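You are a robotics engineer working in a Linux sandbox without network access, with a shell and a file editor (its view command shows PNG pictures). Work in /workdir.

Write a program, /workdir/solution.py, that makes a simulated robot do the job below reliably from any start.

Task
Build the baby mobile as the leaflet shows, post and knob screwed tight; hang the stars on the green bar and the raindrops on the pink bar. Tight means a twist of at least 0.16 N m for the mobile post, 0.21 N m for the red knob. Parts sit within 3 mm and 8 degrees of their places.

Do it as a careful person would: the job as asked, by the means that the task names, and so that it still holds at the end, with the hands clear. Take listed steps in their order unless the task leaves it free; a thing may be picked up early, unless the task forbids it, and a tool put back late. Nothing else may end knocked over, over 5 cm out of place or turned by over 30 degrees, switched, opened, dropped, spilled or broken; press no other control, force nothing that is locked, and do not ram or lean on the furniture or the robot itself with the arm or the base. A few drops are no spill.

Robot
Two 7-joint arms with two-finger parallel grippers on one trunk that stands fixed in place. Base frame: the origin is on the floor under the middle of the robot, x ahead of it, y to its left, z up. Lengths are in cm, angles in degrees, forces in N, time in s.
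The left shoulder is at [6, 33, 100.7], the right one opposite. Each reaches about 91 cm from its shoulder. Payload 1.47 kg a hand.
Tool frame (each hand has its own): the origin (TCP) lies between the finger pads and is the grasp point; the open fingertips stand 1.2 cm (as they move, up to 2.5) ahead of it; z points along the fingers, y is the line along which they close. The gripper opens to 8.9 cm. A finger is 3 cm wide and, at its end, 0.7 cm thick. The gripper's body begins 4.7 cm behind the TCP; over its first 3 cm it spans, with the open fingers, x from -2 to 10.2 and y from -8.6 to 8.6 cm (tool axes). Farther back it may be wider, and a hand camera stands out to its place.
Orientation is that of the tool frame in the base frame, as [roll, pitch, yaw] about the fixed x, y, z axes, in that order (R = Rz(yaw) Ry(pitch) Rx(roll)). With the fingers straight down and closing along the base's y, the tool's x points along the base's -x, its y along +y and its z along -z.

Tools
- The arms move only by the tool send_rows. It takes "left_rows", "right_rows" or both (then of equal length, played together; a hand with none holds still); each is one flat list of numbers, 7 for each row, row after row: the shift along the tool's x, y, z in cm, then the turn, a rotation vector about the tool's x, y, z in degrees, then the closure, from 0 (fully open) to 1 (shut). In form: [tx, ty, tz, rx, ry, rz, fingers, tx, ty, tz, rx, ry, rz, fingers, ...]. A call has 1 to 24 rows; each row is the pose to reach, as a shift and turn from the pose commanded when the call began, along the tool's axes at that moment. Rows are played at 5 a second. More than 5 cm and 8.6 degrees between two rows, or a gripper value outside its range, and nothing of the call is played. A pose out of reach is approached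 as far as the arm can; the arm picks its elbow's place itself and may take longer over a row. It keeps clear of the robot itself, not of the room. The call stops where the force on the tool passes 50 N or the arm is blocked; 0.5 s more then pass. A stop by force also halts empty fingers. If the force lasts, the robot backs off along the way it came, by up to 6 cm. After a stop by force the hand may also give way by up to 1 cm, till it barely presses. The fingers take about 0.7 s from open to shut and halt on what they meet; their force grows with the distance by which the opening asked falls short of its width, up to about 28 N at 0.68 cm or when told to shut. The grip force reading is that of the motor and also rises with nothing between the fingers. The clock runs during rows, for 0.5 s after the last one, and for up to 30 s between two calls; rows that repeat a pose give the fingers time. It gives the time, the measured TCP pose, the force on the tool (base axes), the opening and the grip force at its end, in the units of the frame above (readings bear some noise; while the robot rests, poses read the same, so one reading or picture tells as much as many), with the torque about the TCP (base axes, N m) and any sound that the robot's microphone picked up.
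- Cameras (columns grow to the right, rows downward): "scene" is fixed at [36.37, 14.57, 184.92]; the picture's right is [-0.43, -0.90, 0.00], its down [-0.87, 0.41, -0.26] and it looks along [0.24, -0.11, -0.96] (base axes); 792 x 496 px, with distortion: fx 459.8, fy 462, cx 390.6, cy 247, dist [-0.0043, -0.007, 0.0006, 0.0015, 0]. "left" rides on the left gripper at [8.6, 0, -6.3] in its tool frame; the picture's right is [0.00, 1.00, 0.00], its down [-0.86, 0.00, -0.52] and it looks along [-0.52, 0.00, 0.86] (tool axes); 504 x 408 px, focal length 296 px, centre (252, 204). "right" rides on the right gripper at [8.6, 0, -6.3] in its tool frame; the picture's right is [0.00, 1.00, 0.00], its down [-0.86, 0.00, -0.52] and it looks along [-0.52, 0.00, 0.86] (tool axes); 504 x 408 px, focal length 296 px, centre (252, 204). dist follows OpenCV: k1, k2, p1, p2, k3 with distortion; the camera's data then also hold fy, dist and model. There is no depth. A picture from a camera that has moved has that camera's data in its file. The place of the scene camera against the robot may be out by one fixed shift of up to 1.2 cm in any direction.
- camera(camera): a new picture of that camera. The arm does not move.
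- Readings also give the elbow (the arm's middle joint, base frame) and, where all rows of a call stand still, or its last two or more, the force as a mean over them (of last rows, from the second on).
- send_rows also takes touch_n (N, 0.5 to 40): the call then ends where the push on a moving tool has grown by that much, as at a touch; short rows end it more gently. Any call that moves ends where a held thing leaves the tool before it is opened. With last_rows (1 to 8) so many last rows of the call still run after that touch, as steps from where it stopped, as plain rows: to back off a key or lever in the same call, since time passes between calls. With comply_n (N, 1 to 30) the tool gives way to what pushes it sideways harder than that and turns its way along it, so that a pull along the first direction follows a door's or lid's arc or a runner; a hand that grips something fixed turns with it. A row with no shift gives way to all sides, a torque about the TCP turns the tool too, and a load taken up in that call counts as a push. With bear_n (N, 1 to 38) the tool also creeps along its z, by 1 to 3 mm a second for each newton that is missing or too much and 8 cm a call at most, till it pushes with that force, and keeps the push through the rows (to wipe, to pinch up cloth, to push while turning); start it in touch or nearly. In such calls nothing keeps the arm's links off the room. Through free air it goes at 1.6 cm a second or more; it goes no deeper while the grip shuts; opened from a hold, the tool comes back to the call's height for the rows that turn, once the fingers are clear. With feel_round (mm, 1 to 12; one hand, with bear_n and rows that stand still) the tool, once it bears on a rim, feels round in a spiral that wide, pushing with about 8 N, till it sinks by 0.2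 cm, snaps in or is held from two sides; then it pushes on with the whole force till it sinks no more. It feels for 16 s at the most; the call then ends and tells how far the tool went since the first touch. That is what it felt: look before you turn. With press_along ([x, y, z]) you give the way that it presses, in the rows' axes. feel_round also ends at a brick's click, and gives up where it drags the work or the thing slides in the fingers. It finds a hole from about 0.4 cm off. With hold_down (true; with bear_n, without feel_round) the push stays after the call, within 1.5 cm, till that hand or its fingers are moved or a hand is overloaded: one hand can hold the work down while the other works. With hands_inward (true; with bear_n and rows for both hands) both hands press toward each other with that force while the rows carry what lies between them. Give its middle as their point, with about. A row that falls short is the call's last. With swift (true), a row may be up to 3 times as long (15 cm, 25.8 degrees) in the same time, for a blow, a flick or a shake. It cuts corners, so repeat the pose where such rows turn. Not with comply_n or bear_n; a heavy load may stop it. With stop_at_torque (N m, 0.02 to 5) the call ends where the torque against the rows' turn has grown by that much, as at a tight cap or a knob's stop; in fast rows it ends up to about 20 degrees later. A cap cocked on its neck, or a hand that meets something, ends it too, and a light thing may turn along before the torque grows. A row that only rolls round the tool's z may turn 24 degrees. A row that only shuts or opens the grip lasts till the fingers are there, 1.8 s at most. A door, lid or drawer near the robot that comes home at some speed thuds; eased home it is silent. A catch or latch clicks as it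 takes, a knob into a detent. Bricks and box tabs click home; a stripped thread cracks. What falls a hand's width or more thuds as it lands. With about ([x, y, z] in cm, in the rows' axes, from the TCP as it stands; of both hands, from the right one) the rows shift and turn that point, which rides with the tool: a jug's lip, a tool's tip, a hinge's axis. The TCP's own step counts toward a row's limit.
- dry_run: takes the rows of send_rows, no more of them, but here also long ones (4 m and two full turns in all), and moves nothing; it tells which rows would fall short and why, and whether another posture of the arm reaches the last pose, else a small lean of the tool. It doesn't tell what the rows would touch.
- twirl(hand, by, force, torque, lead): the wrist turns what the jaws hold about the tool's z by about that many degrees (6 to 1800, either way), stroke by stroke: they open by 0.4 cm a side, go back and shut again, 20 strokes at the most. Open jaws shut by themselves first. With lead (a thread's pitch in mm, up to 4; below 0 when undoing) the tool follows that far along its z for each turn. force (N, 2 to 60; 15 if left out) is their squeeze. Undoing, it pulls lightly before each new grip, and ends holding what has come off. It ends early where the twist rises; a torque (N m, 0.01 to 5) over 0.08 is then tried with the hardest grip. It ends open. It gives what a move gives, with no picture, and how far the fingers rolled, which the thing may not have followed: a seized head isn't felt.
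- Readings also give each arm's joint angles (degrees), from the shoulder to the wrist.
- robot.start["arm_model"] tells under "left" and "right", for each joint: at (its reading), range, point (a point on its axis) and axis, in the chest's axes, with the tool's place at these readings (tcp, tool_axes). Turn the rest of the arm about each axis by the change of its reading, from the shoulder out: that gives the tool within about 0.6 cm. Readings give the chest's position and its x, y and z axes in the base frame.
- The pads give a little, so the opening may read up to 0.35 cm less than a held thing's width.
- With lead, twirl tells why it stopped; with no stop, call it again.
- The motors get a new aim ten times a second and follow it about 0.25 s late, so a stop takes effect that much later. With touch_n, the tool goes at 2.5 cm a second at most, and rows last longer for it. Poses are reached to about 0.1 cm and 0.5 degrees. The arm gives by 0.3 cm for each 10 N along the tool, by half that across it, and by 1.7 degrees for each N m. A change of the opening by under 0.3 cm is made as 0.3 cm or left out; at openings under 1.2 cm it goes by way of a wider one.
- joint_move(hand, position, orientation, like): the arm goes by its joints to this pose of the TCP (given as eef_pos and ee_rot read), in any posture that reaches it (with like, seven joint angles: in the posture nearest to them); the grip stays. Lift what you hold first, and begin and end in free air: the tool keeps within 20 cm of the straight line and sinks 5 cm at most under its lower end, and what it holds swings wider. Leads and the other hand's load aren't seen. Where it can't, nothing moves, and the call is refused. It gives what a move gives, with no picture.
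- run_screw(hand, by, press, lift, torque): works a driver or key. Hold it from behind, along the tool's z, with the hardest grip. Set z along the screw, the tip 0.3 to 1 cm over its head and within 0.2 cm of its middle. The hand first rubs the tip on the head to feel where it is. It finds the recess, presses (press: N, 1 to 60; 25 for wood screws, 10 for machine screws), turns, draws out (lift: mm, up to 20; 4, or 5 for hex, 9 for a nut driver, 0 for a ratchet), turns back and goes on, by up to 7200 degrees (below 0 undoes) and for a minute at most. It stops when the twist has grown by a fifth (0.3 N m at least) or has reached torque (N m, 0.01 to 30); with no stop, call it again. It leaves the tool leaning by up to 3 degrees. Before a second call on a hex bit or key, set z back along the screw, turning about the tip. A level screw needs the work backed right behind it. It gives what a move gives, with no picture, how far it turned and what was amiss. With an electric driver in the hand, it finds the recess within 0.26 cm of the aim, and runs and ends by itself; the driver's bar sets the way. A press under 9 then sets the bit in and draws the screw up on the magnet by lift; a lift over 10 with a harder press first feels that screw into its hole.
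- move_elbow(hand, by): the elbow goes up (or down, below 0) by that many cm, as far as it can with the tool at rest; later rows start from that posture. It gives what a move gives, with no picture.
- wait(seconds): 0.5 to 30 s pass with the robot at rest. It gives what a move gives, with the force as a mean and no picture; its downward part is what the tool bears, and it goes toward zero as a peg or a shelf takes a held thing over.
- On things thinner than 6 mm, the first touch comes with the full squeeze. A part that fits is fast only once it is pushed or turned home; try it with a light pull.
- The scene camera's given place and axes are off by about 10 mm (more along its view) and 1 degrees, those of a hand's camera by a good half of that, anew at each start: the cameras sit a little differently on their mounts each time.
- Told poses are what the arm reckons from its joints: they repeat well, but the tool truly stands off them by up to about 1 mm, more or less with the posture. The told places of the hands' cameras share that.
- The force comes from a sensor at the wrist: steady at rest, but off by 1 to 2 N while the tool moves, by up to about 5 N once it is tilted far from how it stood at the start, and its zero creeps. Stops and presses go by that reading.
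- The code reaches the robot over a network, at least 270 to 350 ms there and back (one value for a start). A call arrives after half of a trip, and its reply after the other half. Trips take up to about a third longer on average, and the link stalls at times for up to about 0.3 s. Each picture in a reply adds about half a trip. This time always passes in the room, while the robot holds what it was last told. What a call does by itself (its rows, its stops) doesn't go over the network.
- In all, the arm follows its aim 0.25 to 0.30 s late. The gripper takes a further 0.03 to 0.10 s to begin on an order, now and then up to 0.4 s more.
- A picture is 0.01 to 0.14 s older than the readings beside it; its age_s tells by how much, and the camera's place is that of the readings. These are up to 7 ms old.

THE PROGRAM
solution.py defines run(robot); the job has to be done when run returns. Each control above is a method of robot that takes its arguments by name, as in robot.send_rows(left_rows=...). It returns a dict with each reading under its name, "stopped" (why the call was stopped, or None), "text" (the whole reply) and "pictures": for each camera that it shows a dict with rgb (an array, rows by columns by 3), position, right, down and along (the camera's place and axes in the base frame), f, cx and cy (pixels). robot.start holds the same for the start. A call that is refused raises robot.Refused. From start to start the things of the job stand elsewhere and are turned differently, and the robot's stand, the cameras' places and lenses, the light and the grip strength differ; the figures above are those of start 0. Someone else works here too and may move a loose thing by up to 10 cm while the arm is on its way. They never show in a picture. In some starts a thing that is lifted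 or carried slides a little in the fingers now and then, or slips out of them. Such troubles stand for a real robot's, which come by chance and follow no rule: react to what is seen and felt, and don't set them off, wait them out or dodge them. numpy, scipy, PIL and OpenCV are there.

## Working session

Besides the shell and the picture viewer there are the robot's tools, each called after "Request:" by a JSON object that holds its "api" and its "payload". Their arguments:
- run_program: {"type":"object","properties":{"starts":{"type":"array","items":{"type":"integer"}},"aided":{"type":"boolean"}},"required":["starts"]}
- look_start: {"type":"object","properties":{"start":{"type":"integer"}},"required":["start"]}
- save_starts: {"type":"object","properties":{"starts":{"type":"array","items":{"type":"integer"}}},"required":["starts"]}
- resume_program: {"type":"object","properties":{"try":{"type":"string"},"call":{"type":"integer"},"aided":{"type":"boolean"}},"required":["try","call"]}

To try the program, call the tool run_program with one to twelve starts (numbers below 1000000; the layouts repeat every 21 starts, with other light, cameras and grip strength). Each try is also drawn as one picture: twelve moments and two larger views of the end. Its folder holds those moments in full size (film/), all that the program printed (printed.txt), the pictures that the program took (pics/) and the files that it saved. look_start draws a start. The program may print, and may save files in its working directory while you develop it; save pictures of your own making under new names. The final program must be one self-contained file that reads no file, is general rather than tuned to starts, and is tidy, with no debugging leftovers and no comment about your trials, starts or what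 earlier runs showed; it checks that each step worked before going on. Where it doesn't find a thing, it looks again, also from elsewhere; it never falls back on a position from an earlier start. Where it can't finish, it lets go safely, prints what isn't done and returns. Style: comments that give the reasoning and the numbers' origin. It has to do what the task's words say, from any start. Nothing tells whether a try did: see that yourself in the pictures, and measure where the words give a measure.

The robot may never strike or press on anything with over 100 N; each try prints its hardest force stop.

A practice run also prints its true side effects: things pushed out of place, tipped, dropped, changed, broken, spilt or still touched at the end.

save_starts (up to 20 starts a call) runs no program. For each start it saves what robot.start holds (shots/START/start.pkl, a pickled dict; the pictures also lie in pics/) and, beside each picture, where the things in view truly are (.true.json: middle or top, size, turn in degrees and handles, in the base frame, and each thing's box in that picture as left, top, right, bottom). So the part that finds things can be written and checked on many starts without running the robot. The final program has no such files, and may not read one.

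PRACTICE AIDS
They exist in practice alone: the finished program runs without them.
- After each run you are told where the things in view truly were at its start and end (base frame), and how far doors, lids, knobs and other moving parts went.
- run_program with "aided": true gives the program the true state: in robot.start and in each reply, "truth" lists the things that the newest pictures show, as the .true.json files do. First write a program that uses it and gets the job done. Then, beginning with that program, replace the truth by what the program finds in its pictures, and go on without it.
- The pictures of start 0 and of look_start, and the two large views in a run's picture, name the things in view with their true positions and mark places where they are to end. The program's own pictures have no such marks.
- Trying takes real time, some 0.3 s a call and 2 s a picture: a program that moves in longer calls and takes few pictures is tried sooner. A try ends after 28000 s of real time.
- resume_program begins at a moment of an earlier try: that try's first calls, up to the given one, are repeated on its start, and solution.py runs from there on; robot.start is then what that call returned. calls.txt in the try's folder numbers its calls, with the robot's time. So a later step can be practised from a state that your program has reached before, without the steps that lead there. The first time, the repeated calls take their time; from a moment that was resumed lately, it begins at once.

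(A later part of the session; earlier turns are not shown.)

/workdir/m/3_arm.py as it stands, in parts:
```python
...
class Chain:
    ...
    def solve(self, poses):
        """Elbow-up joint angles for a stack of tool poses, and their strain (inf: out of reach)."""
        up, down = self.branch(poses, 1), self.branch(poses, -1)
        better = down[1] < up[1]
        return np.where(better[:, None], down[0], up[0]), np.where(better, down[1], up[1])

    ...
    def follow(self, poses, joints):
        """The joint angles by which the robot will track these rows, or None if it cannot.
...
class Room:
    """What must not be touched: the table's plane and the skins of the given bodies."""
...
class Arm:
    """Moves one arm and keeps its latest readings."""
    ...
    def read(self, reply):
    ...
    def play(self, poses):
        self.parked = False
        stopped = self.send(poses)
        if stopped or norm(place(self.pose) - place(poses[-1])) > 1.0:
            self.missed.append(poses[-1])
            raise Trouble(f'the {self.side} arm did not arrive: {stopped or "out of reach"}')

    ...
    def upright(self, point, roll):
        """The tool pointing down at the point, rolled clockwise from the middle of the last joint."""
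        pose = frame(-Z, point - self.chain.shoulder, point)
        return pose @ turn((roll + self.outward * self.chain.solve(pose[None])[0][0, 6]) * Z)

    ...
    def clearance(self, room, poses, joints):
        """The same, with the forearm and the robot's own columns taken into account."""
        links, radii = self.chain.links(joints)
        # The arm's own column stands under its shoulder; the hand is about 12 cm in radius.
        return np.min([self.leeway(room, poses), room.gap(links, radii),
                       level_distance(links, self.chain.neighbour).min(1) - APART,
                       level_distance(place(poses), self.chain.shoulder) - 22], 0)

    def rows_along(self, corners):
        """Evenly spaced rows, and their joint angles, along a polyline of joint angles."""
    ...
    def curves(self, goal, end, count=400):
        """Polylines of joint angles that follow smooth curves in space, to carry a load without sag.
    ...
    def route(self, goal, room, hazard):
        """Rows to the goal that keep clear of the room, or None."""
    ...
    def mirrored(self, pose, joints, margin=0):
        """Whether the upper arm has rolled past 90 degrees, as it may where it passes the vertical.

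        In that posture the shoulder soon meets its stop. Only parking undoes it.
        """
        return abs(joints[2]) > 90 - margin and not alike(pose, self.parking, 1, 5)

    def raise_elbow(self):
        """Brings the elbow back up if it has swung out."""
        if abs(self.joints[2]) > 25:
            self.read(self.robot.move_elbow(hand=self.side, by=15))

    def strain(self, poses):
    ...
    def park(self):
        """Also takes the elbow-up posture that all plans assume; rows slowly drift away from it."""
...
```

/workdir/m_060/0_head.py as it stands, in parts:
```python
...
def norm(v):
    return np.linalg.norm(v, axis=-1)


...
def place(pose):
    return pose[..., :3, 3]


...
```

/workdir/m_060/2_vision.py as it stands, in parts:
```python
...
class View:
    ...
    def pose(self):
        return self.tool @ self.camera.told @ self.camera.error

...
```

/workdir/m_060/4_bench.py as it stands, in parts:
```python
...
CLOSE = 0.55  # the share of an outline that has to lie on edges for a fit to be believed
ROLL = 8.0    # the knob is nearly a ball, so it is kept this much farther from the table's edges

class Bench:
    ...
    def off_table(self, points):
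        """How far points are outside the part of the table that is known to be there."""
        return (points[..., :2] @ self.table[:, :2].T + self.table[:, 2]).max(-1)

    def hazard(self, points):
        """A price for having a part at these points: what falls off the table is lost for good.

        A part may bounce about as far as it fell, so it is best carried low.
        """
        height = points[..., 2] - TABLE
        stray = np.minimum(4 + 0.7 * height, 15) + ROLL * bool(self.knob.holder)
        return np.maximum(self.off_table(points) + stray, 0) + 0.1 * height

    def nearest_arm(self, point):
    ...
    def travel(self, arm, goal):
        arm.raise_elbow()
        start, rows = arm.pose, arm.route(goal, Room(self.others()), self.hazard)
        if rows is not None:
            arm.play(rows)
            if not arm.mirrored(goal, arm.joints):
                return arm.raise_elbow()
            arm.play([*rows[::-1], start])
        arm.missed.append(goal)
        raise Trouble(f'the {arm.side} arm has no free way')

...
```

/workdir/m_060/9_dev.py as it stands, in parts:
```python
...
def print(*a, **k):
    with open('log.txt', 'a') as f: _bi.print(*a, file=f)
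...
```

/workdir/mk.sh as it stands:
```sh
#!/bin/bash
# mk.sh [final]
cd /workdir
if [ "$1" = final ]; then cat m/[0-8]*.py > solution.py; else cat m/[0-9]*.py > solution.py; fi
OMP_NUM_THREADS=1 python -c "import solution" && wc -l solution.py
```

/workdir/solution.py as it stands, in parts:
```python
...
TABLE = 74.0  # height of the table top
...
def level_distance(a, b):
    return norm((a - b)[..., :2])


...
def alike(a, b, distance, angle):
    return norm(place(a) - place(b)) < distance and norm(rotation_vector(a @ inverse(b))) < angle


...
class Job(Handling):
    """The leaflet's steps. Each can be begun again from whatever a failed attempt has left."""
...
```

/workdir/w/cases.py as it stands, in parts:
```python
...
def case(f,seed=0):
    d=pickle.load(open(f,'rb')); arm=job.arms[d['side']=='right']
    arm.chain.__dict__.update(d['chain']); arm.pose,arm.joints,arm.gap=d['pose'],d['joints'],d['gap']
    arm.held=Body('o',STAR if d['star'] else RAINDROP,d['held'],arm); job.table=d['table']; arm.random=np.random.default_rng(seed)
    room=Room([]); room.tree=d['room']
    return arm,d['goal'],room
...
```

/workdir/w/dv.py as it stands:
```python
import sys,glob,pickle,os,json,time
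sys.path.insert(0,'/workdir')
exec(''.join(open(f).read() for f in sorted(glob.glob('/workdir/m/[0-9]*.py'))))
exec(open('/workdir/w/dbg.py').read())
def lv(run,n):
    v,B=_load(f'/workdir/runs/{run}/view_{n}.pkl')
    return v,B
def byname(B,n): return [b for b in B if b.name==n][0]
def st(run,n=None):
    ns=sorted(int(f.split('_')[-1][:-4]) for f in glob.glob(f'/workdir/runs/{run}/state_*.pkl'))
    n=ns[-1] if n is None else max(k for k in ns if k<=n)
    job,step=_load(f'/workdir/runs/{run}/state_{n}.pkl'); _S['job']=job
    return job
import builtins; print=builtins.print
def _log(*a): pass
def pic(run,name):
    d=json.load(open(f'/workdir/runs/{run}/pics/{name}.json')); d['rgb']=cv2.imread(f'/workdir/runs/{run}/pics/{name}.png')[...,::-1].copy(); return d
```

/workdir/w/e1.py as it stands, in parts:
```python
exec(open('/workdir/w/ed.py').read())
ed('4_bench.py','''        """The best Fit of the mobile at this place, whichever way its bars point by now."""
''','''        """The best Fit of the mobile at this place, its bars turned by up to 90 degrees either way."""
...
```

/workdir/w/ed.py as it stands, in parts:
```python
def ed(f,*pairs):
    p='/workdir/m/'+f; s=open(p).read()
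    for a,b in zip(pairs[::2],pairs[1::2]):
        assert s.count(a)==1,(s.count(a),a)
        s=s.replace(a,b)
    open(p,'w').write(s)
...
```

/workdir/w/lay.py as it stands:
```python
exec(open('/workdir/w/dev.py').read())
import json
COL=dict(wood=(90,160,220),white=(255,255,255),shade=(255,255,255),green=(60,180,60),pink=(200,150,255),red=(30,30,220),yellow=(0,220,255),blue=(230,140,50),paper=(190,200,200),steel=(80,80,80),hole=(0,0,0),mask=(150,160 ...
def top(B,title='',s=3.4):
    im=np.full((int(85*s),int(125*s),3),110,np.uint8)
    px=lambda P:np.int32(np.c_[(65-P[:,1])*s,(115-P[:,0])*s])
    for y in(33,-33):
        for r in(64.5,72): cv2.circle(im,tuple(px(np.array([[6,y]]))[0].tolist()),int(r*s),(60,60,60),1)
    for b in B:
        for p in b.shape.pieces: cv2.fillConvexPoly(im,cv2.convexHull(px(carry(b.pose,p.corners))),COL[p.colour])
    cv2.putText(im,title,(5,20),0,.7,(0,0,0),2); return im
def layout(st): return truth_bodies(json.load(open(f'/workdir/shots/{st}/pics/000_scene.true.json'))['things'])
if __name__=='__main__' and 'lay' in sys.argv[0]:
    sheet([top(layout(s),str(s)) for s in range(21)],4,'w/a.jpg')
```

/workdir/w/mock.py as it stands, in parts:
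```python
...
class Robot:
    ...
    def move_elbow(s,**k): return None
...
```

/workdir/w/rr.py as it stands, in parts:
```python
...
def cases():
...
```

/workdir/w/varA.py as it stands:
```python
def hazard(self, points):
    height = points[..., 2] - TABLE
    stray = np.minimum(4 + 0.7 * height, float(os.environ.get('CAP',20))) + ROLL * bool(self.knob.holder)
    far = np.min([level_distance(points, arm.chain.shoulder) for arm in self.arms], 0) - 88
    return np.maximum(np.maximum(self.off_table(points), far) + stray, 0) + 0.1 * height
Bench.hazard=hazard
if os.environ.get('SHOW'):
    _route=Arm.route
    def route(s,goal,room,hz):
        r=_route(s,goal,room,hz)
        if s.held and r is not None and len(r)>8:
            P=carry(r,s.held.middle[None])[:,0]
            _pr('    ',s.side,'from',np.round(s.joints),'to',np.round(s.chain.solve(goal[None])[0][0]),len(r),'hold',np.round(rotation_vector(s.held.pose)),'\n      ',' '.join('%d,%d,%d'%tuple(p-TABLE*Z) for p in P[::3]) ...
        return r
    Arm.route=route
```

```bash
cd /workdir && cat > w/t2.py <<'E'
exec(open('/workdir/w/cases.py').read())
import collections
for name in sys.argv[1:]:
    self,goal,room=case(f'/workdir/w/cases/{name}.pkl')
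    end=self.chain.solve(goal[None])[0][0]
    at_ends = self.clearance(room, np.array([self.pose, goal]), np.array([self.joints, end]))
    C=collections.Counter(); shown=0
    for way in self.curves(goal,end,150):
        poses, joints = self.rows_along(way); poses[-1]=goal
        gone = np.r_[0, np.cumsum(norm(np.diff(place(poses), axis=0)))]
        need = np.minimum(2.5, np.minimum(at_ends[0] + gone / 8, at_ends[1] + (gone[-1] - gone) / 8) - 0.25)
        bad=self.clearance(room, poses, joints) < need
        if bad.any():
            C['clear '+','.join(sorted({('early','mid','late')[int(3*i/len(bad))] for i in np.flatnonzero(bad)}))]+=1; continue
        J=self.chain.follow(poses, self.joints)
        if J is None: C['follow']+=1; continue
        if self.mirrored(goal,J[-1],12):
            C['mirror']+=1
            if shown<2: shown+=1; print(np.round(J[::4]))
            continue
        C['ok']+=1
    print(name,np.round(at_ends,1),np.round(self.joints),np.round(end),dict(C))
E
VAR= python w/t2.py 058_start243_1 058_start247_12 058_start248_15 058_start248_18 058_start236_0 2>&1 | grep -v Gimbal | tr -s ' ' | cut -c1-260
```

```text
[[ -4. 58. 19. 59. -32. 58. 59.]
 [ -8. 64. 31. 43. -19. 80. 32.]
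 [-10. 72. 41. 28. -10. 96. 11.]
 [-15. 76. 53. 30. -0. 97. -7.]
 [-20. 80. 64. 40. 8. 89. -28.]
 [-22. 87. 75. 50. 14. 79. -52.]]
[[ -4. 58. 19. 59. -32. 58. 59.]
 [ 1. 72. 27. 26. -21. 85. 37.]
 [ -4. 72. 39. 27. -11. 92. 19.]
 [ -8. 75. 51. 30. -1. 93. 0.]
 [-11. 81. 62. 31. 7. 90. -20.]
 [-16. 86. 72. 41. 13. 83. -45.]
 [-22. 93. 82. 54. 18. 71. -73.]]
058_start243_1 [4. 1.4] [ -4. 58. 19. 59. -32. 58. 59.] [ 5. 70. 0. 50. 98. 102. -88.] {'mirror': 108, 'clear late': 35, 'clear early,late': 1, 'clear late,mid': 3, 'clear early,mid': 2, 'clear early': 1}
[[ -1. 60. 21. 55. -33. 59. 58.]
 [ -3. 71. 29. 29. -24. 87. 27.]
 [ -8. 72. 38. 27. -16. 100. 3.]
 [ -15. 75. 47. 28. -7. 107. -16.]
 [ -22. 78. 57. 32. 0. 109. -35.]
 [ -30. 82. 67. 45. 7. 99. -55.]
 [ -39. 87. 75. 61. 12. 87. -78.]
 [ -47. 95. 83. 79. 15. 70. -104.]]
[[ -1. 60. 21. 55. -33. 59. 58.]
 [ 2. 72. 28. 26. -24. 88. 29.]
 [ -4. 72. 38. 27. -15. 99. 8.]
 [ -10. 74. 48. 29. -7. 105. -11.]
 [ -16. 79. 58. 30. 1. 104. -31.]
 [ -22. 84. 68. 36. 8. 101. -52.]
 [ -34. 88. 76. 56. 12. 88. -78.]
 [ -47. 95. 83. 79. 15. 70. -104.]]
058_start247_12 [4. 2.1] [ -1. 60. 21. 55. -33. 59. 58.] [ -7. 58. 0. 74. 91. 112. -129.] {'mirror': 116, 'clear mid': 1, 'clear late': 14, 'clear late,mid': 10, 'clear early': 6, 'clear early,mid': 2, 'clear early,late,mid': 1}
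[[ -4. 58. 21. 59. -33. 57. 57.]
 [ -8. 66. 31. 40. -21. 83. 29.]
 [-13. 72. 41. 28. -11. 100. 6.]
 [-19. 76. 51. 29. -2. 104. -12.]
 [-22. 82. 61. 31. 5. 103. -32.]
 [-23. 88. 71. 33. 11. 101. -53.]
 [-26. 94. 79. 43. 16. 93. -78.]]
[[ -4. 58. 21. 59. -33. 57. 57.]
 [ -8. 68. 31. 35. -19. 87. 31.]
 [ -9. 71. 41. 28. -11. 100. 11.]
 [-15. 74. 52. 30. -1. 103. -8.]
 [-19. 80. 62. 31. 6. 102. -28.]
 [-23. 86. 71. 38. 12. 96. -52.]
 [-26. 93. 79. 45. 16. 92. -78.]]
058_start248_15 [4. 1.4] [ -4. 58. 21. 59. -33. 57. 57.] [ -4. 76. 0. 42. 93. 116. -99.] {'mirror': 76, 'clear late': 52, 'clear late,mid': 14, 'clear early': 5, 'clear early,late': 1, 'clear early,mid': 2}
[[ 6. 62. 23. 49. -21. 72. 21.]
 [ -5. 62. 33. 50. -13. 84. -8.]
 [ -17. 63. 43. 52. -4. 92. -32.]
 [ -33. 64. 55. 66. 6. 87. -54.]
 [ -49. 66. 67. 87. 15. 69. -77.]
 [ -60. 75. 79. 107. 23. 44. -103.]]
[[ 6. 62. 23. 49. -21. 72. 21.]
 [ 4. 72. 31. 27. -13. 94. -7.]
 [ -4. 73. 42. 28. -4. 100. -28.]
 [ -13. 75. 53. 33. 5. 96. -48.]
 [ -28. 74. 64. 55. 14. 80. -71.]
 [ -55. 75. 78. 100. 25. 47. -103.]]
058_start248_18 [4. 1.8] [ 6. 62. 23. 49. -21. 72. 21.] [ -5. 31. 0. 106. 92. 88. -138.] {'mirror': 85, 'clear late': 40, 'clear early,late,mid': 11, 'clear late,mid': 12, 'clear early,mid': 1, 'clear early': 1}
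058_start236_0 [4. 1.8] [ -4. 59. 20. 54. -18. 69. 33.] [ -6. 50. 0. 77. 82. 101. -127.] {'ok': 129, 'clear late': 11, 'clear late,mid': 8, 'clear early,mid': 1, 'clear early': 1}
```

```bash
cd /workdir && python - <<'E'
s=open('w/cases.py').read()
s=s.replace("    room=Room([]); room.tree","    if os.environ.get('UP') and abs(arm.joints[2])>10: arm.joints=arm.chain.solve(arm.pose[None])[0][0]\n    if os.environ.get('NOC'): Arm.curves=lambda s,g,e:np.zeros((0,6,7))\n    room=Room([]); room.tree")
open('w/cases.py','w').write(s)
E
UP=1 NOC=1 VAR=w/varA.py python w/cases.py 3 2>&1 | grep -v Gimbal > w/e1.txt & UP=1 VAR=w/varA.py python w/cases.py 3 2>&1 | grep -v Gimbal > w/e2.txt; wait; cat w/e1.txt w/e2.txt
```

```text
058_start248_16.pkl 30 3.8% 3.1s | 27 4.5% 3.0s | 32 3.8% 3.9s
MEAN [ 1.02 22.25 21.15  0.54]
MEAN [ 0.71 14.55 20.76  0.45]
```

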